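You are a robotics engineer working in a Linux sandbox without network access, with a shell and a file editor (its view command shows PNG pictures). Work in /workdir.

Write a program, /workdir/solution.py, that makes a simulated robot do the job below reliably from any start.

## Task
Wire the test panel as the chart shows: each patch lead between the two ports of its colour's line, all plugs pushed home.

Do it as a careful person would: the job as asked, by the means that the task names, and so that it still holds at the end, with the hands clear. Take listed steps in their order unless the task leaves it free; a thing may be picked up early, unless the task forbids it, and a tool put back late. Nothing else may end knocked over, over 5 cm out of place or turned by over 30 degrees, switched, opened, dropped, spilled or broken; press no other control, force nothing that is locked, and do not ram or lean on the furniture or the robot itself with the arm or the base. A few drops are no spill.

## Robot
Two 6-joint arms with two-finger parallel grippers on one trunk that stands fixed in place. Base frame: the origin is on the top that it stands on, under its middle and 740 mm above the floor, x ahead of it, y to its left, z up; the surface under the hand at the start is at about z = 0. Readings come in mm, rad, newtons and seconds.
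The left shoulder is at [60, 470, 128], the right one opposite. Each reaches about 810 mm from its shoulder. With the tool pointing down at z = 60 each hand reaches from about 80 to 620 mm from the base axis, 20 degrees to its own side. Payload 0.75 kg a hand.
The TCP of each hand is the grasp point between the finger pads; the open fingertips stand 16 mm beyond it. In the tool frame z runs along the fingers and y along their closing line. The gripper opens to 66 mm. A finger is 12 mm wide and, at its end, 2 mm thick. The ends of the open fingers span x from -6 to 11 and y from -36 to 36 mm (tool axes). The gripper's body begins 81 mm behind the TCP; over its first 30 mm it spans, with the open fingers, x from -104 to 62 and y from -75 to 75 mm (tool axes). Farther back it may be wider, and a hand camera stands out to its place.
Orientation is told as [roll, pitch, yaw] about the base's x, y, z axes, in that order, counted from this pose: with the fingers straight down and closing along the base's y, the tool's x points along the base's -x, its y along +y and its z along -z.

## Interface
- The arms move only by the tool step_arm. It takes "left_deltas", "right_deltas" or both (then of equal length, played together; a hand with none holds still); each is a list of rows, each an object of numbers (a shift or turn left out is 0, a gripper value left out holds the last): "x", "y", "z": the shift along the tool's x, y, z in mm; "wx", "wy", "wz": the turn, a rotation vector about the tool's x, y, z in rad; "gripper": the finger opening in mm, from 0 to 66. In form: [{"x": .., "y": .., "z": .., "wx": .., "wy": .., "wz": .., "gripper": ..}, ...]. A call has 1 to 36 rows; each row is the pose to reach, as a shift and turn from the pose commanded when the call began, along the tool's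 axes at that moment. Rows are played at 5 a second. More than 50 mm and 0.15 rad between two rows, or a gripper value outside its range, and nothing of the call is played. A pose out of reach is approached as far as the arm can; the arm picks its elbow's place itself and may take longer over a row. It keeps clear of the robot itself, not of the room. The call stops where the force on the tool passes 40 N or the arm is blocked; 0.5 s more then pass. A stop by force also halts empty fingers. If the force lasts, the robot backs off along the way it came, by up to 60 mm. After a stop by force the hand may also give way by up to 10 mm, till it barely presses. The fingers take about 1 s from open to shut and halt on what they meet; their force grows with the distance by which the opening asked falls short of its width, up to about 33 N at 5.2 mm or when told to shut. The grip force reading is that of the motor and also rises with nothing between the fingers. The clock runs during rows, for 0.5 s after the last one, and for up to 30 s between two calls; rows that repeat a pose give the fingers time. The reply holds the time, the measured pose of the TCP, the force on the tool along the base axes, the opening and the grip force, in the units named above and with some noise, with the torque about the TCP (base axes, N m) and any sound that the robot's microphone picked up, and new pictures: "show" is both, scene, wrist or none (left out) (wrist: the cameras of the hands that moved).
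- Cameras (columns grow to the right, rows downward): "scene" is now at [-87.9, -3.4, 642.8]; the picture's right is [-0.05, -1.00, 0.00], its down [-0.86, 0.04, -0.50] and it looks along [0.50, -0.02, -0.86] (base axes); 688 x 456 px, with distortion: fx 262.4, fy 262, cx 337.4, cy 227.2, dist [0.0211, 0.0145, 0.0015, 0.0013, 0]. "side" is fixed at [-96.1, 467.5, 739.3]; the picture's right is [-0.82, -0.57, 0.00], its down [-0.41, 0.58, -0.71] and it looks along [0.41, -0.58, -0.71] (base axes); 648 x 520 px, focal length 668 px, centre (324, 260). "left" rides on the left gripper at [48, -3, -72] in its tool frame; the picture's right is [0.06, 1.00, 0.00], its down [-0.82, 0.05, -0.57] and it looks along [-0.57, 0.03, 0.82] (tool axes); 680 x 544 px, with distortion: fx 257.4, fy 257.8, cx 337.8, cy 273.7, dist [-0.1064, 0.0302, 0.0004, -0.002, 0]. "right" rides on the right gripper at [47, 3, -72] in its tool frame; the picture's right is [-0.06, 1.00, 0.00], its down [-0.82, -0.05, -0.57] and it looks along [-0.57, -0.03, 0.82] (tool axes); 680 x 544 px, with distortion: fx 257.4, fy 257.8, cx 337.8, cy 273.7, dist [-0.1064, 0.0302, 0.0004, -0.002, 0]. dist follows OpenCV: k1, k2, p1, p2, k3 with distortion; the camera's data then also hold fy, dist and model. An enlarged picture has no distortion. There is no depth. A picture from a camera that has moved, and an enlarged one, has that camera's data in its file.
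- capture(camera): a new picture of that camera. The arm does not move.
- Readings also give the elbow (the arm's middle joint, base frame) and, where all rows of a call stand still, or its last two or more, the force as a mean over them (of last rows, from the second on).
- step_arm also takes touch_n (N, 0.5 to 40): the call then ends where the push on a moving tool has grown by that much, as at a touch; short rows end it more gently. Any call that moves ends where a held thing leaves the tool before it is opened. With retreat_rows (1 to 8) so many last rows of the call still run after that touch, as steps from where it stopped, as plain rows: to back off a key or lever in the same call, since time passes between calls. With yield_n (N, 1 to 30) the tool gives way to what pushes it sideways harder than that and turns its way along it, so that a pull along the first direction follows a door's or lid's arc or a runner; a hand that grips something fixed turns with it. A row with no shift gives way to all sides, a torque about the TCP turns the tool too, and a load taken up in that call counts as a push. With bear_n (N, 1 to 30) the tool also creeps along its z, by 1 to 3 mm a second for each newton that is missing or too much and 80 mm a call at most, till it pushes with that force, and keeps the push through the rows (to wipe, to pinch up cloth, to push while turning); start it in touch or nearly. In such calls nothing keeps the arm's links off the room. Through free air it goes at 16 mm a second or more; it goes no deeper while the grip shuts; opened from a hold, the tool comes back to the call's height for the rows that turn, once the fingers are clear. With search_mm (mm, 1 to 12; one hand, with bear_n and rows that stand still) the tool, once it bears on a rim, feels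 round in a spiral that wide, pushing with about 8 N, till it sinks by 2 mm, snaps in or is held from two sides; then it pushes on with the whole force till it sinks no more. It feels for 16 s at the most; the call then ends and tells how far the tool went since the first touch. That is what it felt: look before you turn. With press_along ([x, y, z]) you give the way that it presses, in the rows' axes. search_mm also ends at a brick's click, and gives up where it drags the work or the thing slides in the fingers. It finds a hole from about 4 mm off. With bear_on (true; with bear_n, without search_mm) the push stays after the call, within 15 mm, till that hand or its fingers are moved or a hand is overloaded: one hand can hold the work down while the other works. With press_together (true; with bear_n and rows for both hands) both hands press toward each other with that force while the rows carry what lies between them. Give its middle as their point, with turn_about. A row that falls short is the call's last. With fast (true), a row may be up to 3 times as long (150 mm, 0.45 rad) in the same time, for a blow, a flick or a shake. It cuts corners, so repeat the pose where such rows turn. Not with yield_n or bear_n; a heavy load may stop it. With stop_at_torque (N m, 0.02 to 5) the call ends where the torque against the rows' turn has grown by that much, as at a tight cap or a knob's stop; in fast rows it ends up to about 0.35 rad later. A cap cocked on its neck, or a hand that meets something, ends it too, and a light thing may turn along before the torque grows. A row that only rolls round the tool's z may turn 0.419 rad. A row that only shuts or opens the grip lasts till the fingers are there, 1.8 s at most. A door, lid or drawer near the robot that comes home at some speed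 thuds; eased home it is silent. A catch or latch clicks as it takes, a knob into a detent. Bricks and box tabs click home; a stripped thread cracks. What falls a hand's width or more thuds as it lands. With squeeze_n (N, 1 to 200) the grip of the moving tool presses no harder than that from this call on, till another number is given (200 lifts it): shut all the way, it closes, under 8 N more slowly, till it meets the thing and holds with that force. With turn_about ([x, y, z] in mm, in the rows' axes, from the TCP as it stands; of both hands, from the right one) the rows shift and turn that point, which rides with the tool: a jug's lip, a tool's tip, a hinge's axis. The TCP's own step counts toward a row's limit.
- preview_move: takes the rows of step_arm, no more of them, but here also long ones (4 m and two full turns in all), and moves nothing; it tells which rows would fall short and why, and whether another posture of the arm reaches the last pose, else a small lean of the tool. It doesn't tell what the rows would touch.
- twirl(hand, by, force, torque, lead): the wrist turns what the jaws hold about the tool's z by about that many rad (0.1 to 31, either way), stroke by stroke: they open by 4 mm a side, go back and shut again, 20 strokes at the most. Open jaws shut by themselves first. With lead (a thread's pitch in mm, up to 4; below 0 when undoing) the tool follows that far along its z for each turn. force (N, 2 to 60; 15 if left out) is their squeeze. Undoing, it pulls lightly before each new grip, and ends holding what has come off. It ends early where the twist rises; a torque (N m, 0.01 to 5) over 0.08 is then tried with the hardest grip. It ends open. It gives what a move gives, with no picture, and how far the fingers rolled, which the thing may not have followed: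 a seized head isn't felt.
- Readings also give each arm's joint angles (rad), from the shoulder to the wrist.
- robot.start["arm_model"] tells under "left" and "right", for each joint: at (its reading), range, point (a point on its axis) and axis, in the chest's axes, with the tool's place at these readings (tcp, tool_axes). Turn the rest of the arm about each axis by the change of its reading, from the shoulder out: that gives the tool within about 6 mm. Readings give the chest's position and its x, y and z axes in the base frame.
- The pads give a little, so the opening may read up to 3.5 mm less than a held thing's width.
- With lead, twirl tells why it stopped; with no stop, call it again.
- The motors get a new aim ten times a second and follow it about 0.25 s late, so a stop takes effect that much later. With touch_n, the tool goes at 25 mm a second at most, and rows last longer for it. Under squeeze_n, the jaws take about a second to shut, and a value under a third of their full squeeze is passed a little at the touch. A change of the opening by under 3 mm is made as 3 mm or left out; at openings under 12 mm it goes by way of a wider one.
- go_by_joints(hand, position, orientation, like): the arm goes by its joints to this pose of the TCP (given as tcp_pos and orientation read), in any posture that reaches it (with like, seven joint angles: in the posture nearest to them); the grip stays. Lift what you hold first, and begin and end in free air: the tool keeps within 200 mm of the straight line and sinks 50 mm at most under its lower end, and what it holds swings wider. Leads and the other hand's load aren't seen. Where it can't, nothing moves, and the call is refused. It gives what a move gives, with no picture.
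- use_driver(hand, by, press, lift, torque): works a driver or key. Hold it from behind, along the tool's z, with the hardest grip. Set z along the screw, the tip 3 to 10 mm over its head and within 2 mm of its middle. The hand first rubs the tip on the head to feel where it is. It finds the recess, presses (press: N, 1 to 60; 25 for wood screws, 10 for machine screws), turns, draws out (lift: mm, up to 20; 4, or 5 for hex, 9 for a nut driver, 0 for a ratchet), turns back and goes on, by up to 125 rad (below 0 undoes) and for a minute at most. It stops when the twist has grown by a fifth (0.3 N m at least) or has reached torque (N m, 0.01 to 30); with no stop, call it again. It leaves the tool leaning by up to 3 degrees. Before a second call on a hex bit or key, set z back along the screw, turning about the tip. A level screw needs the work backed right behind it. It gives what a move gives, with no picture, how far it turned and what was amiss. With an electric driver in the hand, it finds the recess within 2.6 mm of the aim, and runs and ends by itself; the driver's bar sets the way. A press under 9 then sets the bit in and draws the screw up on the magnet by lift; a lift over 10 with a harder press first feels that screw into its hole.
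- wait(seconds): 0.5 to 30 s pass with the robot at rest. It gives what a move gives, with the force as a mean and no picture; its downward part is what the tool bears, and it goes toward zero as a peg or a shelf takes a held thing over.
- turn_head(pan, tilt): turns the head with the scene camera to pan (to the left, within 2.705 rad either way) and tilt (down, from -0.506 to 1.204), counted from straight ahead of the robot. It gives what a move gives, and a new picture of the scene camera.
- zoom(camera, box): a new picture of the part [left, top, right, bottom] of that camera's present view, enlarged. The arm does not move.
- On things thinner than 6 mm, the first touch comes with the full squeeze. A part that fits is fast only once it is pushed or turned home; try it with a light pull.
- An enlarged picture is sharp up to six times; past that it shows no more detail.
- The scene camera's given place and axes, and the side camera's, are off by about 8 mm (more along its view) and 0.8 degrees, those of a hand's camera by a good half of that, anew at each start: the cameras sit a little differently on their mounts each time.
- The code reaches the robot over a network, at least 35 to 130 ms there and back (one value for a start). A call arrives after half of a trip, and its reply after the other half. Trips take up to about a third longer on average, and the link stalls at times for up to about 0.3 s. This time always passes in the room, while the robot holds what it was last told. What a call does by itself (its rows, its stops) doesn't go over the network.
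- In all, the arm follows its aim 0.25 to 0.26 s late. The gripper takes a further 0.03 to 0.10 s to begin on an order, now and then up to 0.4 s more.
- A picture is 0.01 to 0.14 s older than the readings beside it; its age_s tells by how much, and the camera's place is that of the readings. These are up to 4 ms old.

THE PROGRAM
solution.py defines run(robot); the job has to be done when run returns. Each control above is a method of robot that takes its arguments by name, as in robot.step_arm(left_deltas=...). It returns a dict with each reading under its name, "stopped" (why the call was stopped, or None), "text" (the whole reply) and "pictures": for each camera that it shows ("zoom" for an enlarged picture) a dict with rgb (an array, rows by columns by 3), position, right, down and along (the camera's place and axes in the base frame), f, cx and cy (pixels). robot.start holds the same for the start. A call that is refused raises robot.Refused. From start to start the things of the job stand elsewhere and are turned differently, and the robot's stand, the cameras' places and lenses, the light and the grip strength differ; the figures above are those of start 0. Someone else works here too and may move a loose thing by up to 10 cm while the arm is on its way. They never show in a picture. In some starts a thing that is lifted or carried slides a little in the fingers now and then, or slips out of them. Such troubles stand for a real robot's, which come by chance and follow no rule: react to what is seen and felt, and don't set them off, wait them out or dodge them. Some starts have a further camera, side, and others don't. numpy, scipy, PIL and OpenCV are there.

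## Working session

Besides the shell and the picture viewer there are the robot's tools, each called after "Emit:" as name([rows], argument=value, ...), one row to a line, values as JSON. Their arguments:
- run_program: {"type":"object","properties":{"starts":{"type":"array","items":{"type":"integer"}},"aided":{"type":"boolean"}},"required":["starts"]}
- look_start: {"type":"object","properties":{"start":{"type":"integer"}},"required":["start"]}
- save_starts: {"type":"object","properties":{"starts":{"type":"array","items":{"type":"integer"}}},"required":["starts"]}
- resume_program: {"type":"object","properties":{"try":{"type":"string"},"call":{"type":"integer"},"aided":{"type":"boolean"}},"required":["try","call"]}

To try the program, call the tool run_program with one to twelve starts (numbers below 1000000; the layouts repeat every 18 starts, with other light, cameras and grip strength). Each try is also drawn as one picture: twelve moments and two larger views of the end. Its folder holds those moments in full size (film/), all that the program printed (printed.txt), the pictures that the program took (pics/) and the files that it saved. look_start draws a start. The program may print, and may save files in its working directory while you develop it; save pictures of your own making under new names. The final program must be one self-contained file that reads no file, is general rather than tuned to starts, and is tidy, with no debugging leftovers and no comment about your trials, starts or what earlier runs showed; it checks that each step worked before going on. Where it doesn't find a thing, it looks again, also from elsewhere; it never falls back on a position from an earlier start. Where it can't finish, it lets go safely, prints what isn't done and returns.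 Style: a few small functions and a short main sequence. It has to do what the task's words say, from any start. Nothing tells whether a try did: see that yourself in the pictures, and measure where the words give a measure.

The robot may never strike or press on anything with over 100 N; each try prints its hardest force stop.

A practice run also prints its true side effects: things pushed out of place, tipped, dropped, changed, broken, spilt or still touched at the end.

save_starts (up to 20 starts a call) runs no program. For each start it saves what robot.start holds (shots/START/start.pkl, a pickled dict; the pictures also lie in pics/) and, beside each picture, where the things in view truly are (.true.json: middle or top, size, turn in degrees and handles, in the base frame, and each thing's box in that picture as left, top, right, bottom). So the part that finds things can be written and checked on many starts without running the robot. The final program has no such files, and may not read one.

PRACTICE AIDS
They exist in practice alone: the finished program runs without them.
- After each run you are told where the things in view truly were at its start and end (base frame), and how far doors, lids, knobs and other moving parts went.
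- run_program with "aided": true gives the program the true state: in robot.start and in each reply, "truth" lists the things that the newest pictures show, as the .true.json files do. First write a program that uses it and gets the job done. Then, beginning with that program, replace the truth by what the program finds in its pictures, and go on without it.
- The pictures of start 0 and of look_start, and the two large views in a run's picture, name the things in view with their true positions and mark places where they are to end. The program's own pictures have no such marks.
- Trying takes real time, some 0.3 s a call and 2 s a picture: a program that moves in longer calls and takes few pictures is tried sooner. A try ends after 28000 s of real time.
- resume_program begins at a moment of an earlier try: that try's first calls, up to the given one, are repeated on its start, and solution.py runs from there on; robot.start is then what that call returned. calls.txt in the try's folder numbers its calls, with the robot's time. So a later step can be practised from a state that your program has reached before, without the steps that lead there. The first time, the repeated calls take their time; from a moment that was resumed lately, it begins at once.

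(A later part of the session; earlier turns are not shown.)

View /workdir/view/a.png

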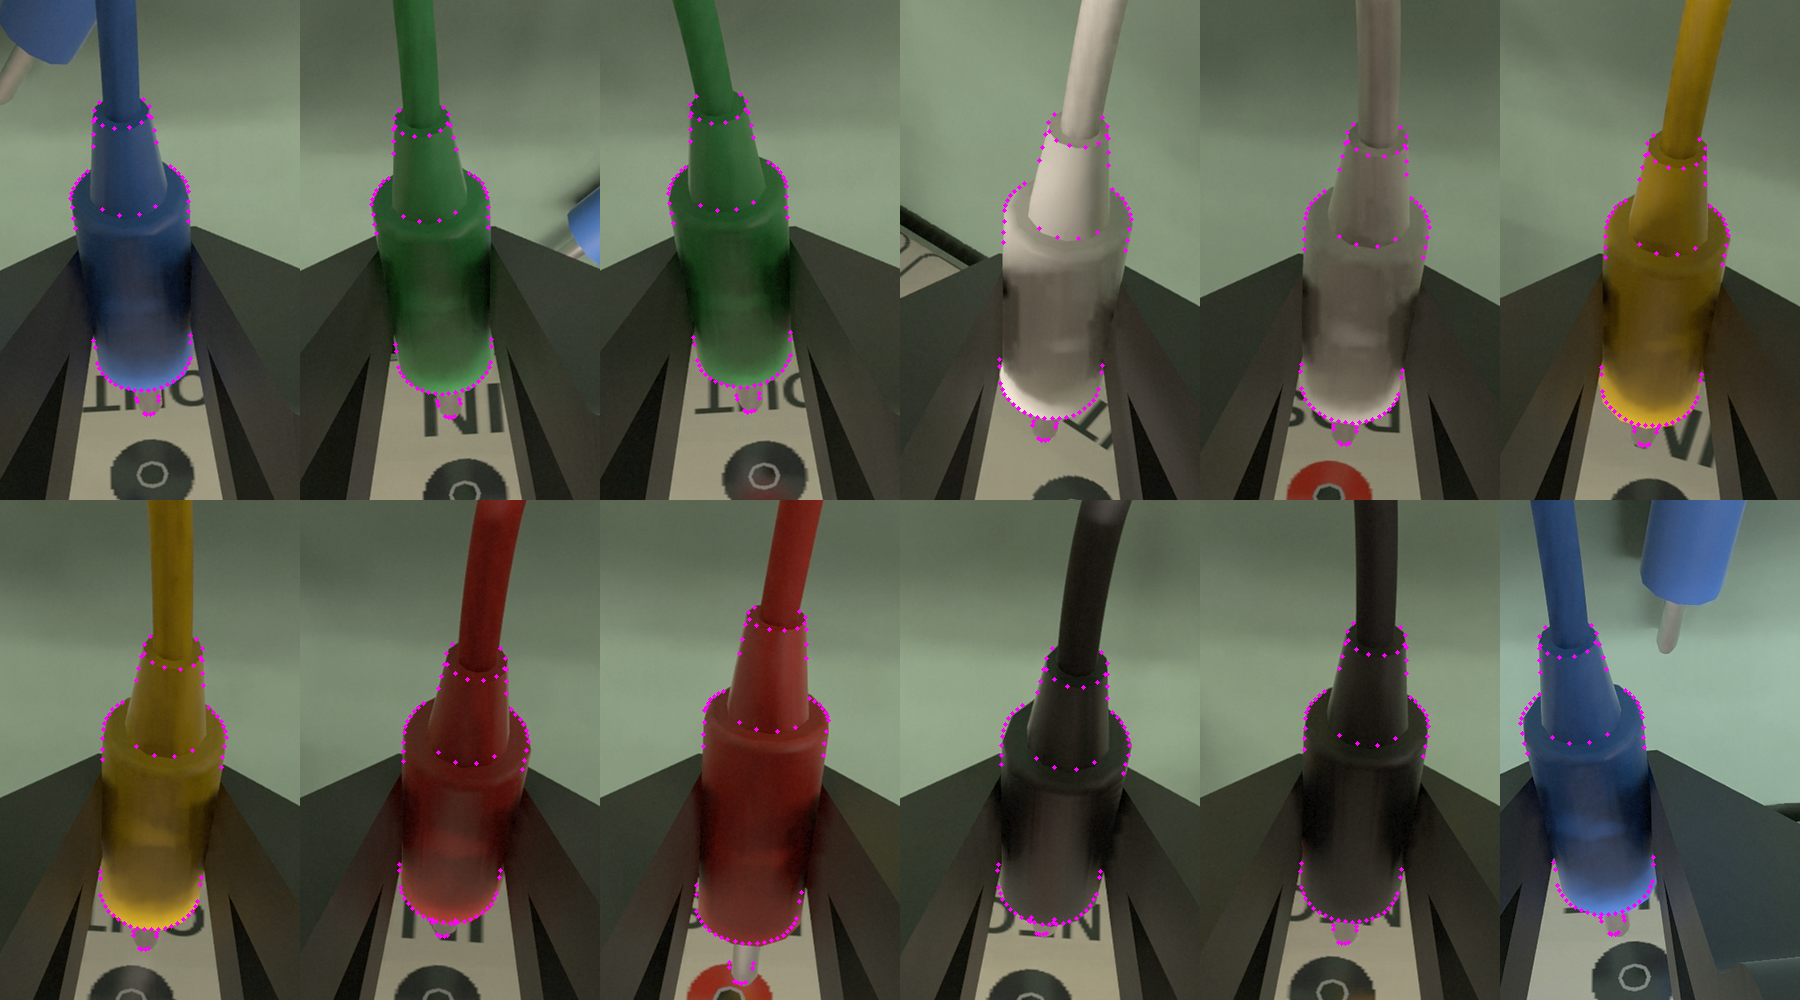

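```bash
cd /workdir && ls . src dev && wc -l src/*.py && cat src/00_head.py src/10_panel.py
```

```text
.:
__pycache__
dev
mont.py
montage.py
pics
runs
shots
solution.py
src
start0
view

dev:
base.py
build.sh
e1.py
e10.py
e11.py
e12.py
e13.py
e14.py
e2.py
e3.py
e4.py
e5.py
e6.py
e7.py
e8.py
e9.py
hand.py
layouts.py
lib.py
log.py
reg.pkl
reg2.pkl
t1.py
t2.py
t3.py
t4.py
t5.py
util.py

src:
00_head.py
10_panel.py
20_plugs.py
30_arm.py
40_survey.py
50_skills.py
  149 src/00_head.py
  167 src/10_panel.py
  195 src/20_plugs.py
  238 src/30_arm.py
  103 src/40_survey.py
   66 src/50_skills.py
  918 total
"""Wire the test panel as its chart shows, one banana plug at a time.

The panel's printed face is the common landmark: the head camera photographs it once, and every
later picture is registered against that photograph.  All places are in this panel-anchored frame
(mm), which lies close to the base frame.
"""
import itertools

import cv2
import numpy as np
from scipy import ndimage
from scipy.optimize import least_squares, minimize
from scipy.spatial.transform import Rotation

# The panel: twelve ports in six pairs, in one row on its upright face.
PORT_U = np.array([(k // 2 - 2.5) * 90.0 + (k % 2 - 0.5) * 43.8 for k in range(12)])
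PORT_Z = 42.5
DISC_RADIUS = 8.2
FRAME_EDGES = (-35.6, 38.7)
FACE_HALF_LENGTH, PANEL_HEIGHT, PANEL_DEPTH, KNOB_HEIGHT = 272.0, 84.0, 85.0, 122.0

UP = np.array([0.0, 0.0, 1.0])
TOOL_DOWN = np.diag([-1.0, 1.0, -1.0])


class Trouble(Exception):
    """A step did not work out; the text says why."""


# ---------------------------------------------------------------- geometry

def rot(vector):
    return cv2.Rodrigues(np.asarray(vector, float))[0]


def rotvec(matrix):
    return Rotation.from_matrix(matrix).as_rotvec()


def pose(rotation, position):
    matrix = np.eye(4)
    matrix[:3, :3], matrix[:3, 3] = rotation, position
    return matrix


def inv(matrix):
    return pose(matrix[:3, :3].T, -matrix[:3, :3].T @ matrix[:3, 3])


def apply(matrix, points):
    return np.asarray(points, float) @ matrix[:3, :3].T + matrix[:3, 3]


def nudged(matrix, twist):
    """The pose shifted along, and turned on the spot about, the outer frame's axes."""
    return pose(rot(twist[3:6]) @ matrix[:3, :3], matrix[:3, 3] + twist[:3])


def twist_to(goal, start):
    return np.r_[goal[:3, 3] - start[:3, 3], rotvec(goal[:3, :3] @ start[:3, :3].T)]


def shifted(matrix, shift):
    return pose(matrix[:3, :3], matrix[:3, 3] + shift)


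def line(start, goal, shift, turn):
    """Even steps from one pose to another, none longer than the shift or the turn."""
    twist = twist_to(goal, start)
    count = int(np.ceil(max(np.linalg.norm(twist[:3]) / shift, np.linalg.norm(twist[3:]) / turn, 0.5)))
    return [nudged(start, twist * index / count) for index in range(1, count + 1)]


def heading(yaw):
    return np.array([np.cos(yaw), np.sin(yaw), 0.0])


def wrap(angle):
    return (angle + np.pi) % (2 * np.pi) - np.pi


class View:
    """A picture with its lens and its camera's pose (axes: right, down, along)."""

    def __init__(self, picture):
        self.rgb = picture["rgb"]
        self.focal = np.array([picture["f"], picture.get("fy", picture["f"])], float)
        self.centre = np.array([picture["cx"], picture["cy"]], float)
        self.dist = np.array(picture.get("dist", np.zeros(5)), float)
        axes = np.column_stack([picture[name] for name in ("right", "down", "along")])
        self.read = pose(Rotation.from_matrix(axes).as_matrix(), picture["position"])
        self.pose = self.read

    def pixels(self, local):
        """Pixels of points in the camera's own frame; what is behind it falls far outside."""
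        depth = np.maximum(local[..., 2], 1e-3)
        x, y = np.clip(local[..., 0] / depth, -3, 3), np.clip(local[..., 1] / depth, -3, 3)
        k1, k2, p1, p2, k3 = self.dist
        r2 = x * x + y * y
        gain = 1 + r2 * (k1 + r2 * (k2 + r2 * k3))
        bent = np.stack([x * gain + 2 * p1 * x * y + p2 * (r2 + 2 * x * x),
                         y * gain + 2 * p2 * x * y + p1 * (r2 + 2 * y * y)], -1)
        return bent * self.focal + self.centre

    def project(self, points):
        return self.pixels(apply(inv(self.pose), points))

    def rays(self, pixels):
        """Directions of pixels in the camera's own frame, with depth 1."""
        lens = np.array([[self.focal[0], 0, self.centre[0]], [0, self.focal[1], self.centre[1]], [0, 0, 1]])
        flat = cv2.undistortPoints(np.asarray(pixels, float).reshape(-1, 1, 2), lens, self.dist)[:, 0]
        return np.column_stack([flat, np.ones(len(flat))])

    def sample(self, image, points):
        """The image's values at a grid of points, NaN outside of it."""
        pixels = self.project(points).astype(np.float32)
        return cv2.remap(image.astype(np.float32), pixels, None, cv2.INTER_LINEAR,
                         borderMode=cv2.BORDER_CONSTANT, borderValue=(np.nan,) * 4)

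    def box(self, points):
        """The part of the picture that holds the points."""
        pixels = self.project(points).reshape(-1, 2)
        size = np.array(self.rgb.shape[1::-1])
        low, high = np.clip(pixels.min(0), 0, size - 24), np.clip(pixels.max(0), 0, size)
        return [int(value) for value in (*low, *np.maximum(high, low + 24))]


def blur(image, sigma):
    return cv2.GaussianBlur(np.asarray(image, np.float32), (0, 0), sigma)


def ramp(value, zero, one):
    return np.clip((value - zero) / (one - zero), 0, 1)


def peak(score):
    """The highest value of a map and its place (column, row) to a fraction of a pixel."""
    row, column = np.unravel_index(np.argmax(score), score.shape)
    place = np.array([column, row], float)
    if 0 < row < score.shape[0] - 1 and 0 < column < score.shape[1] - 1:
        for axis, (a, b, c) in enumerate((score[row, column - 1:column + 2], score[row - 1:row + 2, column])):
            place[axis] += 0.5 * (a - c) / min(a - 2 * b + c, -1e-9)
    return float(score[row, column]), place


def table_grid(x_range, y_range, z, step):
    """Points of a level plane; rows run along x and columns along y."""
    x, y = np.meshgrid(np.arange(*x_range, step), np.arange(*y_range, step), indexing="ij")
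    return np.stack([x, y, np.full_like(x, z)], -1)


# ---------------------------------------------------------------- the panel

def find_port_row(view):
    """Middle and yaw of the row of twelve dark discs, or None."""
    step = 1.5
    grid = table_grid((250.0, 620.0), (-480.0, 520.0), PORT_Z, step)
    plan = np.nan_to_num(view.sample(np.log(view.rgb[..., 1] + 5.0), grid), nan=4.5)
    x, y = np.mgrid[-8:9, -10:11] * step
    response = cv2.matchTemplate(cv2.copyMakeBorder(plan, 8, 8, 10, 10, cv2.BORDER_REPLICATE),
                                 blur(np.hypot(x / 0.8, y) > DISC_RADIUS, 0.7), cv2.TM_CCOEFF_NORMED)
    discs = np.argwhere((response > 0.5) & (response == cv2.dilate(response, np.ones((9, 9)))))
    response, best = cv2.dilate(response, np.ones((3, 3))), (0.45, None)
    for first, last in itertools.permutations(discs, 2):
        span = (first - last) * step
        if span[1] > 2 * abs(span[0]) and abs(np.hypot(*span) / np.ptp(PORT_U) - 1) < 0.08:
            row = np.rint(first + np.outer((PORT_U - PORT_U[0]) / np.ptp(PORT_U), last - first)).astype(int)
            score = np.sort(response[tuple(row.T)])[:4].mean()
            if score > best[0]:
                best = (score, (grid[0, 0] + np.r_[first + last, 0] * step / 2, np.arctan2(-span[0], span[1])))
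    return best[1]


def finger_mask(rgb):
    """The black fingers in a hand camera's picture: the broad dark patches that reach its edge."""
    level = blur(rgb.max(2), 1.0)
    dark = cv2.morphologyEx(np.uint8(level < 0.5 * np.percentile(level, 75)), cv2.MORPH_OPEN, np.ones((7, 7)))
    patches = cv2.connectedComponents(dark)[1]
    return cv2.dilate(dark * np.isin(patches, np.r_[patches[-1], patches[:, 0], patches[:, -1]]), np.ones((5, 5))) > 0


def shrink(image, factor):
    return cv2.resize(np.float32(image), None, fx=1 / factor, fy=1 / factor, interpolation=cv2.INTER_AREA)


def tile_shifts(seen, face, size=12):
    """Tile by tile, where `seen` is found in `face`: tile middles, shifts and their covariances, in cells."""
    seen, face = (cv2.GaussianBlur(image, (5, 5), 1.1) for image in (seen, face))
    rows, columns = np.indices(face.shape)
    layers = np.dstack([face, *np.gradient(face), cv2.Laplacian(face, -1), seen, rows, columns])
    tiles = np.lib.stride_tricks.sliding_window_view(layers, (size, size), (0, 1))[::size * 2 // 3, ::size * 2 // 3]
    tiles = tiles.reshape(-1, 7, size * size)
    known = np.isfinite(tiles).all(1, keepdims=True)
    count = known.sum((1, 2))
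    tiles, known, count = (values[count > size * size / 3] for values in (tiles, known, count))
    means = np.where(known, tiles, 0).sum(2) / count[:, None]
    tiles = np.where(known, tiles - means[..., None], 0)[:, :5]
    moments = tiles @ tiles.transpose(0, 2, 1) / count[:, None, None]
    inverse = np.linalg.inv(moments[:, :4, :4] + 1e-6 * np.eye(4))
    fit = (inverse @ moments[:, :4, 4:])[..., 0]
    rest = moments[:, 4, 4] - np.sum(fit * moments[:, :4, 4], 1)
    good = (np.abs(fit[:, 0] - 1.1) < 0.75) & (rest < 0.25 * moments[:, 4, 4]) & (moments[:, 0, 0] > 0.005)
    noise = 20 * (rest[good] + 1e-4) / count[good] / fit[good, 0] ** 2
    return means[good, 5:], fit[good, 1:3] / fit[good, :1], inverse[good, 1:3, 1:3] * noise[:, None, None]


class Panel:
    """The panel's place and a photograph of its face, in mm to the right (u) and up (v)."""

    STEP = 0.5

    def __init__(self, middle, yaw):
        self.u, self.v = np.meshgrid(np.arange(-288.0, 288.0, self.STEP), np.arange(-48.0, 48.0, self.STEP))
        self.face = None
        self.place(middle, yaw)

    def place(self, middle, yaw):
        self.middle, self.yaw = middle, yaw
        self.inward, self.right = heading(yaw), heading(yaw - np.pi / 2)
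        self.grid = self.point(self.u, self.v)

    def point(self, u, v, out=0.0):
        u, v, out = (np.asarray(value, float)[..., None] for value in (u, v, out))
        return self.middle + u * self.right + v * UP - out * self.inward

    def port(self, index, out=0.0):
        return self.point(PORT_U[index], 0.0, out)

    def local(self, points):
        """(u, v, distance in front of the face) of points."""
        return (np.asarray(points) - self.middle) @ np.column_stack([self.right, UP, -self.inward])

    def cell(self, u, v):
        return int(round((v - self.v[0, 0]) / self.STEP)), int(round((u - self.u[0, 0]) / self.STEP))

    def flatten(self, views):
        """The face as the views show it from their present poses."""
        shots = np.array([view.sample(view.rgb[..., 1], self.grid) for view in views])
        weights = np.array([ndimage.distance_transform_edt(np.isfinite(shot)) ** 4 for shot in shots])
        return np.float32((np.nan_to_num(shots) * weights).sum(0) / np.maximum(weights.sum(0), 1e-9))

    def photograph(self, views):
        """Fix the head camera's pose by the discs and the face's edges, and keep the face it sees."""
        x, y = np.mgrid[-22:23, -22:23] * self.STEP
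        disc = blur(np.hypot(x, y) > DISC_RADIUS, 1.0)
        for reach in (26, 8, 4):
            face, seen, true = self.flatten(views), [], []
            for u in PORT_U:
                row, column = self.cell(u, 0.0)
                crop = face[row - 22 - reach:row + 23 + reach, column - 22 - reach:column + 23 + reach]
                score, place = peak(cv2.matchTemplate(crop, disc, cv2.TM_CCOEFF_NORMED))
                if score < 0.6:
                    raise Trouble("the panel's ports are not all in view")
                seen.append((self.u[row, column], self.v[row, column]) + (place - reach) * self.STEP)
                true.append((u, 0.0))
            for u, v in itertools.product(PORT_U, FRAME_EDGES if reach < 10 else ()):
                row, column = self.cell(u, v)
                rise = np.gradient(np.log(np.median(face[row - 6:row + 7, column - 20:column + 21], axis=1) + 40))
                seen.append((u, self.v[row, column] + (peak(rise[:, None] - [1, 0, 1])[1][1] - 6) * self.STEP))
                true.append((u, v))
            fixed = solve_pose(views[0], self.point(*np.transpose(true)), self.point(*np.transpose(seen)))
            for view in views:
                view.pose = fixed
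        self.face = np.log(self.flatten(views) + 12)
        self.face[(np.abs(self.u) > FACE_HALF_LENGTH - 3) | (np.abs(self.v - 1.5) > 36.5)] = np.nan

    def register(self, view, doubt, factors=(6, 4, 4, 2, 2, 1, 1)):
        """Turn and shift a hand camera's view, whose pose has this covariance, till it shows the face as known.

        Returns the weight (6 x 6) of what the face told and the number of tiles that agree.
        """
        level = np.where(finger_mask(view.rgb), np.nan, np.log(view.rgb[..., 1] + 12.0))
        guess, prior, axes = view.pose, np.linalg.inv(doubt), np.array([UP, self.right])
        weight, agreeing = np.zeros((6, 6)), 0
        for factor in factors:
            cell = factor * self.STEP
            middles, shifts, noise = tile_shifts(shrink(view.sample(level, self.grid), factor), shrink(self.face, factor))
            v, u = (middles * cell + (cell - self.STEP) / 2 + (self.v[0, 0], self.u[0, 0])).T
            rays = self.point(u, v) - view.pose[:3, 3]
            slides = axes - (rays @ axes.T / (rays @ self.inward)[:, None])[..., None] * self.inward
            slopes = np.concatenate([slides, np.cross(rays[:, None], slides)], 2)
            tile_weights = np.linalg.inv((noise + 0.25 ** 2 * np.eye(2)) * cell ** 2)
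            step, trust = np.zeros(6), np.ones(len(u))
            for _ in range(4):
                pulls = slopes.transpose(0, 2, 1) @ tile_weights * trust[:, None, None]
                weight = (pulls @ slopes).sum(0)
                step = np.linalg.solve(weight + prior, np.einsum("nij,nj->i", pulls, shifts * cell)
                                       + prior @ twist_to(guess, view.pose))
                misses = shifts * cell - slopes @ step
                trust = 1 / (1 + np.einsum("ni,nij,nj->n", misses, tile_weights, misses) / 4)
            view.pose, agreeing = nudged(view.pose, step), int(np.sum(trust > 0.6))
        return weight, agreeing

    def rough_shifts(self, view, middle, half, reach):
        """The few shifts of a badly known view along the face that fit this part of the print best, with their scores."""
        cell, margin = 4 * self.STEP, int(reach / 4 / self.STEP)
        level = np.where(finger_mask(view.rgb), np.nan, np.log(blur(view.rgb[..., 1], 1.0) + 12))
        part = slice(self.cell(middle - half, 0.0)[1], self.cell(middle + half, 0.0)[1])
        u, v, face = (shrink(values[:, part], 4) for values in (self.u, self.v, self.face))
        u, v = np.meshgrid(u[0, 0] + cell * np.arange(-margin, u.shape[1] + margin), v[0, 0] + cell * np.arange(-25, len(v) + 25))
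        seen, face = (np.nan_to_num(image - blur(np.nan_to_num(image), 4) / np.maximum(blur(np.isfinite(image), 4), 1e-3))
                      for image in (view.sample(level, self.point(u, v)), face))
        fit = blur(cv2.matchTemplate(np.clip(seen, -0.6, 0.3), face, cv2.TM_CCORR), 1.0)
        tops = np.argwhere(fit == cv2.dilate(fit, np.ones((7, 7))))
        tops = tops[np.argsort(-fit[tuple(tops.T)])[:3]]
        return list(zip(fit[tuple(tops.T)], ((25, margin) - tops) * cell @ np.array([UP, self.right])))


def solve_pose(view, true, seen):
    """The head camera's pose that shows the `true` points where it now puts the `seen` ones."""
    pixels, doubt = view.project(seen), np.repeat((30.0, 0.04), 3)

    def misses(step):
        return np.r_[(view.pixels(apply(inv(nudged(view.read, step * doubt)), true)) - pixels).ravel() * 2, step]

    return nudged(view.read, least_squares(misses, twist_to(view.pose, view.read) / doubt, loss="soft_l1").x * doubt)
```

```bash
cd /workdir && cat src/20_plugs.py src/30_arm.py
```

```text
# ---------------------------------------------------------------- the plugs

# A plug along its own axis, from the middle of its body towards the pin.
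RADIUS, PIN_RADIUS, SLEEVE_RADII = 6.5, 1.6, (4.0, 2.75)
BODY_HALF, PIN_TIP, SLEEVE_END = 14.0, 28.0, -24.0

# Colours as (log red/green, log green/blue) against the mat's.
TINTS = {"red": (1.40, -0.07), "yellow": (0.42, 1.05), "green": (-0.65, 0.45), "blue": (-0.20, -0.72)}
GREY_TINT = (0.22, -0.10)
COLOURS = (*TINTS, "white", "black")


def chroma(rgb, sigma=0.8):
    level = np.log(blur(rgb, sigma) + 4)
    return level[..., :2] - level[..., 1:], level[..., 1]


def mat_tint(rgb):
    """The colour of the mat: the commonest greenish one in the picture."""
    tint = chroma(rgb, 2.0)[0][::2, ::2].reshape(-1, 2)
    tint = tint[(tint[:, 0] < -0.04) & (tint[:, 0] > -0.5) & (tint[:, 1] > 0.03) & (tint[:, 1] < 0.5)]
    if len(tint) < 200:
        return None
    centre = np.median(tint, 0)
    for reach in (0.1, 0.06, 0.04):
        near = np.linalg.norm(tint - centre, axis=1) < reach
        centre = np.median(tint[near], 0) if near.any() else centre
    return centre


def colour_maps(rgb, mat):
    """For each lead's colour and for the mat, how surely each pixel has it."""
    tint, level = chroma(rgb)
    tint = tint - mat
    maps = {"mat": ramp(np.linalg.norm(tint, axis=2), 0.16, 0.08)}
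    for name, goal in (*TINTS.items(), ("grey", GREY_TINT)):
        size = np.hypot(*goal)
        along = tint @ np.array(goal) / size ** 2
        aside = np.abs(tint @ np.array([-goal[1], goal[0]])) / size
        if name == "grey":
            maps[name] = ramp(along, 0.3, 0.7) * ramp(along, 2.0, 1.6) * ramp(aside, 0.18, 0.11)
        else:
            maps[name] = ramp(along, 0.25, 0.6) * ramp(aside - 0.2 * size * along, 0.2, 0.1)
    weight, paper = (cv2.resize(blur(cv2.resize(image, None, fx=0.125, fy=0.125, interpolation=cv2.INTER_AREA), 3),
                                level.shape[::-1]) for image in (maps["mat"] + 1e-4, (maps["mat"] + 1e-4) * level))
    light = level - paper / weight
    grey, plain = maps.pop("grey"), 1 - np.max([maps[name] for name in TINTS], 0)
    maps["white"] = np.maximum(grey * ramp(light, -0.25, 0.05), ramp(light, 0.4, 0.6) * ramp(tint[..., 1], 0.3, 0.15) * plain)
    dark = grey * ramp(light, 0.1, -0.2)
    maps["black"] = np.maximum(dark, cv2.dilate(dark, np.ones((5, 5))) * ramp(light, -0.2, -0.5) * plain)
    return maps


class Plug:
    """A plug by the middle of its body and the direction of its pin."""

    def __init__(self, colour, centre, yaw, pitch=0.0, score=0.0):
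        self.colour, self.centre, self.yaw, self.pitch, self.score = colour, np.array(centre, float), yaw, pitch, score

    @property
    def axis(self):
        return np.cos(self.pitch) * heading(self.yaw) + np.sin(self.pitch) * UP

    def at(self, along):
        return self.centre + np.multiply.outer(along, self.axis)

    def rim(self, along, radius):
        side, angles = heading(self.yaw + np.pi / 2), np.linspace(0, 2 * np.pi, 20, endpoint=False)
        return self.at(along) + radius * (np.outer(np.cos(angles), side) + np.outer(np.sin(angles), np.cross(self.axis, side)))


def plug_stencils():
    """Seen from above at 1 mm a pixel, for every ten degrees: what is plug, less what is around it."""
    x, y = np.mgrid[-38:39, -38:39]
    for yaw in np.radians(np.arange(0, 360, 10)):
        along, aside = x * np.cos(yaw) + y * np.sin(yaw), np.abs(y * np.cos(yaw) - x * np.sin(yaw))
        body = (np.abs(along) <= BODY_HALF) & (aside <= RADIUS - 1)
        sleeve = (along < -BODY_HALF - 2) & (along > SLEEVE_END - 7) & (aside <= np.where(along > SLEEVE_END, 3, 1.5))
        beside = (along < BODY_HALF) & (along > SLEEVE_END) & (np.abs(aside - np.where(along > -BODY_HALF - 3, 10, 8)) <= 1.5)
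        ahead = (along > BODY_HALF + 3) & (along < PIN_TIP + 8) & (aside <= 6) & ((aside > 2.5) | (along > PIN_TIP + 1))
        yield yaw, np.float32(0.6 * body / body.sum() + 0.4 * sleeve / sleeve.sum()
                              - 0.7 * beside / beside.sum() - 0.7 * ahead / ahead.sum())


STENCILS = list(plug_stencils())


def distinct(plugs, least):
    """The plugs with at least this score, the surest first, less those that lie within a surer one."""
    kept, along = [], np.arange(SLEEVE_END, BODY_HALF, 3.0)
    for plug in sorted(plugs, key=lambda plug: -plug.score):
        if plug.score > least and all(np.linalg.norm(other.at(along) - plug.centre, axis=1).min() > 9 for other in kept):
            kept.append(plug)
    return kept


def find_plugs(plan, mat, origin, colour):
    """The plugs in a plan of one colour (1 mm a pixel, rows along x) that lie on the mat, the likeliest first."""
    plan, mat = (np.pad(np.nan_to_num(image).astype(np.float32), 48) for image in (plan, mat))
    thick, around = blur(plan, 3.0), cv2.blur(plan, (41, 41))
    rows, columns = np.nonzero((thick > 0.62) & (around < 0.5) & (cv2.blur(mat, (61, 61)) > 0.25)
                               & (thick == cv2.dilate(thick, np.ones((9, 9)))))
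    found = []
    for index in np.argsort(-thick[rows, columns])[:30]:
        row, column = rows[index], columns[index]
        crop = plan[row - 47:row + 48, column - 47:column + 48]
        (score, place), yaw = max(((peak(cv2.matchTemplate(crop, stencil, cv2.TM_CCORR)), yaw) for yaw, stencil in STENCILS),
                                  key=lambda match: match[0][0])
        centre = (origin[0] + row - 57 + place[1], origin[1] + column - 57 + place[0], RADIUS)
        found.append(Plug(colour, centre, wrap(yaw), score=score))
    return distinct(found, 0.45)


def fit_plug(view, likeness, plug):
    """The plug moved on the table till its outline best covers its colour in the picture."""
    pixels = view.project(np.vstack([plug.rim(along, 14.0) for along in (SLEEVE_END - 8, PIN_TIP)]))
    low = np.maximum(pixels.min(0), 0).astype(int)
    high = np.minimum(pixels.max(0), likeness.shape[::-1]).astype(int)
    if np.any(high - low < 8):
        return Plug(plug.colour, plug.centre, plug.yaw)
    scale = 260.0 / np.max(high - low)
    gain = cv2.resize(np.float32(likeness[low[1]:high[1], low[0]:high[0]]), None, fx=scale, fy=scale) - 0.5
    parts = (((BODY_HALF, RADIUS), (-BODY_HALF, RADIUS)), ((-BODY_HALF, SLEEVE_RADII[0]), (SLEEVE_END, SLEEVE_RADII[1])))

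    def moved(step):
        return Plug(plug.colour, plug.centre + (step[0], step[1], 0), plug.yaw + step[2] / 20)

    def cover(step):
        mask = np.zeros(gain.shape, np.uint8)
        for part in parts:
            outline = view.project(np.vstack([moved(step).rim(along, radius) for along, radius in part]))
            hull = cv2.convexHull(np.int32(((outline - low + 0.5) * scale - 0.5) * 16))
            cv2.fillConvexPoly(mask, hull, 255, cv2.LINE_AA, 4)
        return mask / 255.0

    start = np.vstack([np.zeros(3), 2.0 * np.eye(3)])
    best = minimize(lambda step: -np.sum(cover(step) * gain), start[0], method="Nelder-Mead",
                    options={"initial_simplex": start, "xatol": 0.1, "fatol": 1.0})
    fitted = moved(best.x)
    fitted.score = 0.5 - best.fun / max(cover(best.x).sum(), 1.0)
    return fitted


def plug_edges():
    """The edges of a plug seen from behind and above: points (x along it, z up) and the ways the edges run."""
    points, ways = [], []
    for along, radius, angles in ((BODY_HALF, RADIUS - 0.1, np.arange(4, 80, 8)), (0.8 - BODY_HALF, RADIUS - 0.1, np.arange(92, 135, 7)),
                                  (SLEEVE_END, SLEEVE_RADII[1], np.arange(15, 130, 28)), (-BODY_HALF, SLEEVE_RADII[0], (15, 45)),
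                                  (PIN_TIP - 0.6, 1.1, (15, 40))):
        for angle in np.radians(np.outer((-1, 1), angles).ravel()):
            points.append((along, radius * np.sin(angle), radius * np.cos(angle)))
            ways.append((0.0, np.cos(angle), -np.sin(angle)))
    taper = (SLEEVE_RADII[0] - SLEEVE_RADII[1]) / (-BODY_HALF - SLEEVE_END)
    lines = [(SLEEVE_END + along, SLEEVE_RADII[1] + taper * along, taper) for along in (1, 2.5, 4)]
    lines += [(along, RADIUS - 0.1, 0.0) for along in (-12, -10.5, -9, 11, 12.5)] + [(along, PIN_RADIUS, 0.0) for along in (24.5, 25.5)]
    for (along, radius, slope), side in itertools.product(lines, (-1, 1)):
        points.append((along, side * radius, 0.0))
        ways.append((1.0, side * slope, 0.0))
    return np.array(points), np.array(ways)


def sharp_edges(rgb, sigma):
    """For twelve directions, how surely a sharp edge runs that way through each pixel."""
    level = np.log(blur(rgb, sigma) + 10)
    across, down = (cv2.Sobel(level - blur(level, 3 * sigma), -1, *order) * sigma / 8 for order in ((1, 0), (0, 1)))
    slope = np.array([np.linalg.norm(down * np.cos(angle) - across * np.sin(angle), axis=2) for angle in np.arange(12) * np.pi / 12])
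    along = np.roll(slope, 6, 0)
    return np.maximum(slope - along, 0) / (slope + along + 0.03)


def fit_held(view, mount, held):
    """The pose in the tool's frame of the plug between the fingers, near to `held`, and how well its edges show."""
    points, ways = plug_edges()
    camera, sight = inv(mount), (held[:3, 3] - mount[:3, 3]) * (1, 0, 1)
    size = view.focal[0] / np.linalg.norm(sight)
    sight /= np.linalg.norm(sight)
    axes = np.array([np.cross(sight, (0, 1, 0)), sight, (0, 1, 0)])
    runs = np.subtract(*(view.pixels(apply(camera @ held, points + step * ways)) for step in (0.1, 0.0)))
    bins = np.rint(np.arctan2(runs[:, 1], runs[:, 0]) / np.pi * 12).astype(int) % 12
    sharp = sharp_edges(view.rgb, 0.1 * size)
    for sigma, reach, step in ((0.3, (9, 9, 0.5, 0.5), (0.5, 1.5, 0.5, 0.04)), (0.15, (0.75, 3, 0.5, 0.08), (0.25, 0.75, 0.25, 0.02)),
                               (0.08, (0.3, 1.5, 0.2, 0.03), (0.1, 0.3, 0.1, 0.006))):
        edges = np.array([blur(image, sigma * size) for image in sharp])
        *offsets, pitches = (np.arange(-round(far / near), round(far / near) + 1) * near for far, near in zip(reach, step))
        shifts, trials = np.array(list(itertools.product(*offsets))) @ axes, []
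        for pitch in pitches:
            turned = nudged(held, np.array([0, 0, 0, 0, pitch, 0]))
            local = apply(camera @ turned, points) + (shifts @ camera[:3, :3].T)[:, None]
            cells = np.clip(local[..., :2] / local[..., 2:] * view.focal + view.centre + 0.5, 0, np.array(edges.shape[:0:-1]) - 1).astype(int)
            scores = edges[bins, cells[..., 1], cells[..., 0]].mean(1)
            trials.append((scores.max(), shifted(turned, shifts[scores.argmax()])))
        score, held = max(trials, key=lambda trial: trial[0])
    return held, score


# ---------------------------------------------------------------- the arms

FINGER_TIP, FINGER_HALF_WIDTH = 16.0, 5.5
SHOULDER_LIMIT = 1.31
WORK_MIDDLE = np.array([400.0, 0.0, PORT_Z])

# How far each joint's command has to lead it downward and upward (rad), and the change per 100 mm of lever.
PLAY = np.array([[-3.5, -24.5, -9.2, -2.5, -4.0, -3.0], [3.5, 9.7, 7.9, 2.5, 4.0, 3.0]]) / 1000
PLAY_BY_LEVER = np.array([[0, -9.5, 2.9, 0, 0, 0], [0, -3.3, 2.9, 0, 0, 0]]) / 1000
STIFFNESS = np.array([145.0, 280.0, 290.0, 63.0, 160.0, 12.0]) * 1000

# What is unknown at first: the panel's frame against the base, the joints' zeros, the camera's mount.
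ARM_DOUBT = np.r_[25.0, 25.0, 1.5, 0.003, 0.003, 0.025, 0.02, 0.01, 0.01, 0.06, 0.06, 0.06, [8.0] * 3, [0.02] * 3]
VIEW_DOUBT = np.diag(np.repeat((0.3, 0.002), 3) ** 2)


def tool_axes(yaw, tilt, roll=0.0):
    """Fingers down, tilted forward, rolled about the forward line and then turned."""
    return rot(yaw * UP) @ rot((roll, 0, 0)) @ rot((0, -tilt, 0)) @ TOOL_DOWN


class Chain:
    """An arm's six joints and the tool pose that they are read to give."""

    def __init__(self, model, chest):
        self.used = np.flatnonzero(np.linalg.norm(model["axis"], axis=1))
        self.at, self.range, self.axes = (np.array(model[name])[self.used] for name in ("at", "range", "axis"))
        self.axes /= np.linalg.norm(self.axes, axis=1, keepdims=True)
        self.points = np.array(model["point"])[self.used] + chest
        self.tool = pose(Rotation.from_matrix(np.transpose(model["tool_axes"])).as_matrix(), np.add(model["tcp"], chest))

    def forward(self, joints):
        """The tool's pose and its slopes (6 x 6) by the joints."""
        link, axes, points = np.eye(4), [], []
        for axis, point, angle in zip(self.axes, self.points, joints - self.at):
            axes.append(link[:3, :3] @ axis)
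            points.append(apply(link, point))
            turn = rot(axis * angle)
            link = link @ pose(turn, point - turn @ point)
        tool = link @ self.tool
        return tool, np.hstack([np.cross(axes, tool[:3, 3] - points), axes]).T

    def solve(self, goal, joints):
        """The joints nearest to the given ones that reach the goal, or None."""
        scale = np.repeat((1.0, 200.0), 3)
        for _ in range(25):
            tool, slopes = self.forward(joints)
            miss, slopes = twist_to(goal, tool) * scale, slopes * scale[:, None]
            if np.abs(miss).max() < 0.02:
                return joints
            step = np.linalg.solve(slopes.T @ slopes + 25 * np.eye(6), slopes.T @ miss)
            joints = np.clip(joints + step * min(1.0, 0.4 / np.abs(step).max()), *self.range.T)
        return None


class Hand:
    """One arm with its gripper and camera, moved by where its fingers truly are."""

    def __init__(self, robot, side, panel):
        self.robot, self.side, self.panel = robot, side, panel
        self.sign = 1.0 if side == "left" else -1.0
        self.chain = Chain(robot.start["arm_model"][side], np.array(robot.start["chest position"]))
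        self.take_reading(robot.start)
        self.told_mount = inv(self.chain.forward(self.joints)[0]) @ View(robot.start["pictures"][side]).read
        self.mount, self.rest = self.told_mount, self.joints
        self.errors, self.doubt = np.zeros(18), np.diag(ARM_DOUBT ** 2)
        self.lead, self.last_way, self.play_scale = np.zeros(6), np.zeros(6), np.ones(6)

    def take_reading(self, reading):
        self.reading, self.width = reading, reading[self.side + "_grip_width"]
        turn = Rotation.from_euler("xyz", reading[self.side + "_orientation"]).as_matrix()
        coarse = np.array(reading[self.side + "_joint angles"])[self.chain.used]
        fine = self.chain.solve(pose(turn @ TOOL_DOWN, reading[self.side + "_tcp_pos"]), coarse)
        self.joints = coarse if fine is None else fine

    def corrections(self, errors):
        """The true camera pose is `before` @ (tool pose of the corrected joints) @ `after`."""
        anchor = pose(np.eye(3), WORK_MIDDLE)
        return nudged(anchor, errors[:6]) @ inv(anchor), self.told_mount @ nudged(np.eye(4), errors[12:])

    def camera(self, errors):
        before, after = self.corrections(errors)
        return before @ self.chain.forward(self.joints + errors[6:12])[0] @ after

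    @property
    def pose(self):
        return self.camera(self.errors) @ inv(self.mount)

    def joints_for(self, goal, near=None):
        """The joint readings at which the tool truly has this pose, or None if it is out of reach."""
        before, after = self.corrections(self.errors)
        zeros = self.errors[6:12]
        joints = self.chain.solve(inv(before) @ goal @ self.mount @ inv(after), (self.joints if near is None else near) + zeros)
        return None if joints is None or joints[0] - zeros[0] > SHOULDER_LIMIT else joints - zeros

    def reaches(self, goal, elbow=0.5):
        """Whether the pose is within reach with the elbow still this far bent and the wrist not straight."""
        joints = self.joints_for(goal, self.rest)
        return joints is not None and joints[2] > elbow and joints[4] > 0.25

    def play(self, joints):
        """The least and the greatest lead of the commands over joints at rest."""
        edges = PLAY + PLAY_BY_LEVER * (abs(self.chain.forward(joints)[1][2, 1]) - 450) / 100
        return edges.mean(0) + (edges - edges.mean(0)) * self.play_scale

    def plan(self, goals, step):
        """Commanded poses along straight lines through the goals, and the joints' last command."""
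        start, joints, lead, poses = self.pose, self.joints, self.lead, []
        for goal in goals:
            parts = line(start, goal, step, 0.08)
            for part in parts:
                before, joints = joints, self.joints_for(part, joints)
                if joints is None:
                    raise Trouble(f"the {self.side} hand cannot reach {np.round(goal[:3, 3])}")
                low, high = self.play(joints)
                way = (joints - before) * len(parts)
                lead = np.where(way > 0.0025, high, np.where(way < -0.0025, low, lead))
                poses.append(self.chain.forward(joints + lead)[0])
            start = goal
        return poses, joints + lead, np.sign(way) * (np.abs(way) > 0.0025)

    def follow(self, poses, command, grip=None):
        """Play commanded poses, the last of which is that of the joint command."""
        origin = self.chain.forward(self.joints + self.lead)[0]
        poses = [part for start, end in zip([origin] + poses, poses) for part in line(start, end, 48.0, 0.14)] + poses[-1:] * 2
        while poses:
            chunk, poses = poses[:36], poses[36:]
            self.play_rows([twist_to(inv(origin) @ target, np.eye(4)) for target in chunk], grip)
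            origin = chunk[-1]
            if self.reading["stopped"] or "out of reach" in self.reading["text"]:
                self.lead = np.zeros(6)
                raise Trouble(f"the {self.side} hand was stopped: {self.reading['stopped'] or 'out of reach'}")
        self.lead = command - self.joints

    def move(self, *goals, step=25.0, grip=None, free=True):
        """Go through the goals; `free` tells that nothing is expected to hold the tool back."""
        poses, command, way = self.plan(goals, step)
        before = self.joints
        self.follow(poses, command, grip)
        if free:
            self.learn_play(way, np.abs(self.joints - before))

    def press(self, goal, point, way, force):
        """Slide along `way` to the goal, leading each joint by what it takes to push there with this force."""
        joints = self.joints_for(goal)
        if joints is None:
            raise Trouble(f"the {self.side} hand cannot reach far enough to push")
        slopes, (low, high) = self.chain.forward(joints)[1], self.play(joints)
        forward = ramp(np.linalg.solve(slopes, np.r_[way, 0, 0, 0]), -2e-4, 2e-4)
        wrench = force * np.r_[way, np.cross(point - goal[:3, 3], way)]
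        command = joints + low + (high - low) * forward + slopes.T @ wrench / STIFFNESS
        self.follow([self.chain.forward(command)[0]], command)

    def learn_play(self, way, travel):
        """A joint that has just moved trails its command by its play: correct the books and the play by that."""
        low, high = self.play(self.joints)
        moved = (travel > 0.002) & (way != 0)
        surprise = self.lead - np.where(moved, np.where(way > 0, high, low), np.clip(self.lead, low, high))
        turned = moved & (way == -self.last_way) & (travel < 0.15)
        self.play_scale = np.clip(self.play_scale + 0.3 * turned * way * surprise / (high - low), 0.6, 1.5)
        self.lead = self.lead - surprise * np.where(travel > 0.03, 1.0, 0.6)
        self.last_way = np.where(moved, way, self.last_way)

    def play_rows(self, steps, grip=None, **options):
        rows = [dict(zip(("x", "y", "z", "wx", "wy", "wz"), map(float, step))) for step in steps]
        if grip is not None:
            rows = [{**row, "gripper": float(grip)} for row in rows]
        self.take_reading(self.robot.step_arm(**{self.side + "_deltas": rows}, **options))

        self.play_rows(np.zeros((3, 6)), opening)

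    def settle(self, goal, tolerance, tries=4):
        for _ in range(tries):
            if np.linalg.norm(self.pose[:3, 3] - goal[:3, 3]) < tolerance:
                break
            self.move(goal, step=8.0)

    def look(self, box=None):
        """A picture from the hand's camera, whole or enlarged, with its true pose."""
        reply = self.robot.zoom(camera=self.side, box=box) if box else self.robot.capture(camera=self.side)
        self.take_reading(reply if self.side + "_tcp_pos" in reply else self.reading)
        view = View(reply["pictures"]["zoom" if box else self.side])
        view.pose = self.camera(self.errors)
        return view

    def camera_slopes(self, errors):
        centre = self.camera(errors)
        return np.transpose([twist_to(self.camera(errors + step), centre) for step in np.diag(ARM_DOUBT * 1e-3)]) / (ARM_DOUBT * 1e-3)

    def locate(self, view, lost=False):
        """Register the view against the panel's face and learn the arm's errors from it; tells if that worked."""
        slopes = self.camera_slopes(self.errors)
        doubt, guess = slopes @ self.doubt @ slopes.T + 4 * VIEW_DOUBT, view.pose
        if lost:
            trials = []
            for _, shift in self.panel.rough_shifts(view, np.clip(self.panel.local(guess[:3, 3])[0], -190, 190), 70, 50):
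                view.pose = shifted(guess, shift)
                trials.append((self.panel.register(view, doubt, (8, 8, 6, 6, 4, 4, 4, 2, 2))[1], view.pose))
            view.pose = max(trials, key=lambda trial: trial[0])[1]
        weight, agreeing = self.panel.register(view, doubt, (4, 4, 2, 2, 1, 1) if np.trace(doubt) > 3 else (2, 1, 1))
        if agreeing < (300 if lost else 25):
            view.pose = guess
            return False
        noise = np.linalg.inv(weight / 4 + 0.1 * np.linalg.inv(doubt)) + VIEW_DOUBT
        self.doubt += np.diag(np.minimum(ARM_DOUBT, np.tile(np.repeat((5.0, 0.01), 3), 3)) * 0.01) ** 2
        errors = self.errors
        for _ in range(3):
            slopes = self.camera_slopes(errors)
            gain = self.doubt @ slopes.T @ np.linalg.inv(slopes @ self.doubt @ slopes.T + noise)
            errors = self.errors + gain @ (twist_to(view.pose, self.camera(errors)) + slopes @ (errors - self.errors))
        self.errors, self.doubt = errors, self.doubt - gain @ slopes @ self.doubt
        return True

    def find_fingertips(self, views):
        """Place the camera on the hand by the open fingers' corners, which stay dark in all the views."""
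        level = np.max([blur(view.rgb[..., 1], 0.7) / np.percentile(view.rgb[..., 1], 75) for view in views], 0)
        corners = np.array([(FINGER_HALF_WIDTH, side * self.width / 2, FINGER_TIP) for side in (-1, 1)])
        _, patches, sizes, middles = cv2.connectedComponentsWithStats(np.uint8(level < 0.45))
        fingers = sorted(1 + np.argsort(-sizes[1:, cv2.CC_STAT_AREA])[:2], key=lambda patch: middles[patch, 0])
        if len(fingers) < 2:
            raise Trouble(f"the {self.side} hand's fingertips are not to be seen")
        seen = []
        for inward, patch in zip((1, -1), fingers):
            rows, columns = np.nonzero(patches == patch)
            reach = columns * inward - rows
            seen.append((columns[reach >= reach.max() - 1].mean(), rows[reach >= reach.max() - 1].mean()))
        doubt = np.repeat((6.0, 0.008), 3)

        def misses(step):
            return np.r_[(views[0].pixels(apply(inv(nudged(self.told_mount, step * doubt)), corners)) - seen).ravel(), step]

        fit = least_squares(misses, np.zeros(6))
        if np.abs(fit.x).max() > 4:
            raise Trouble(f"the {self.side} hand's fingertips are not where they can be")
        self.mount = nudged(self.told_mount, fit.x * doubt)
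```

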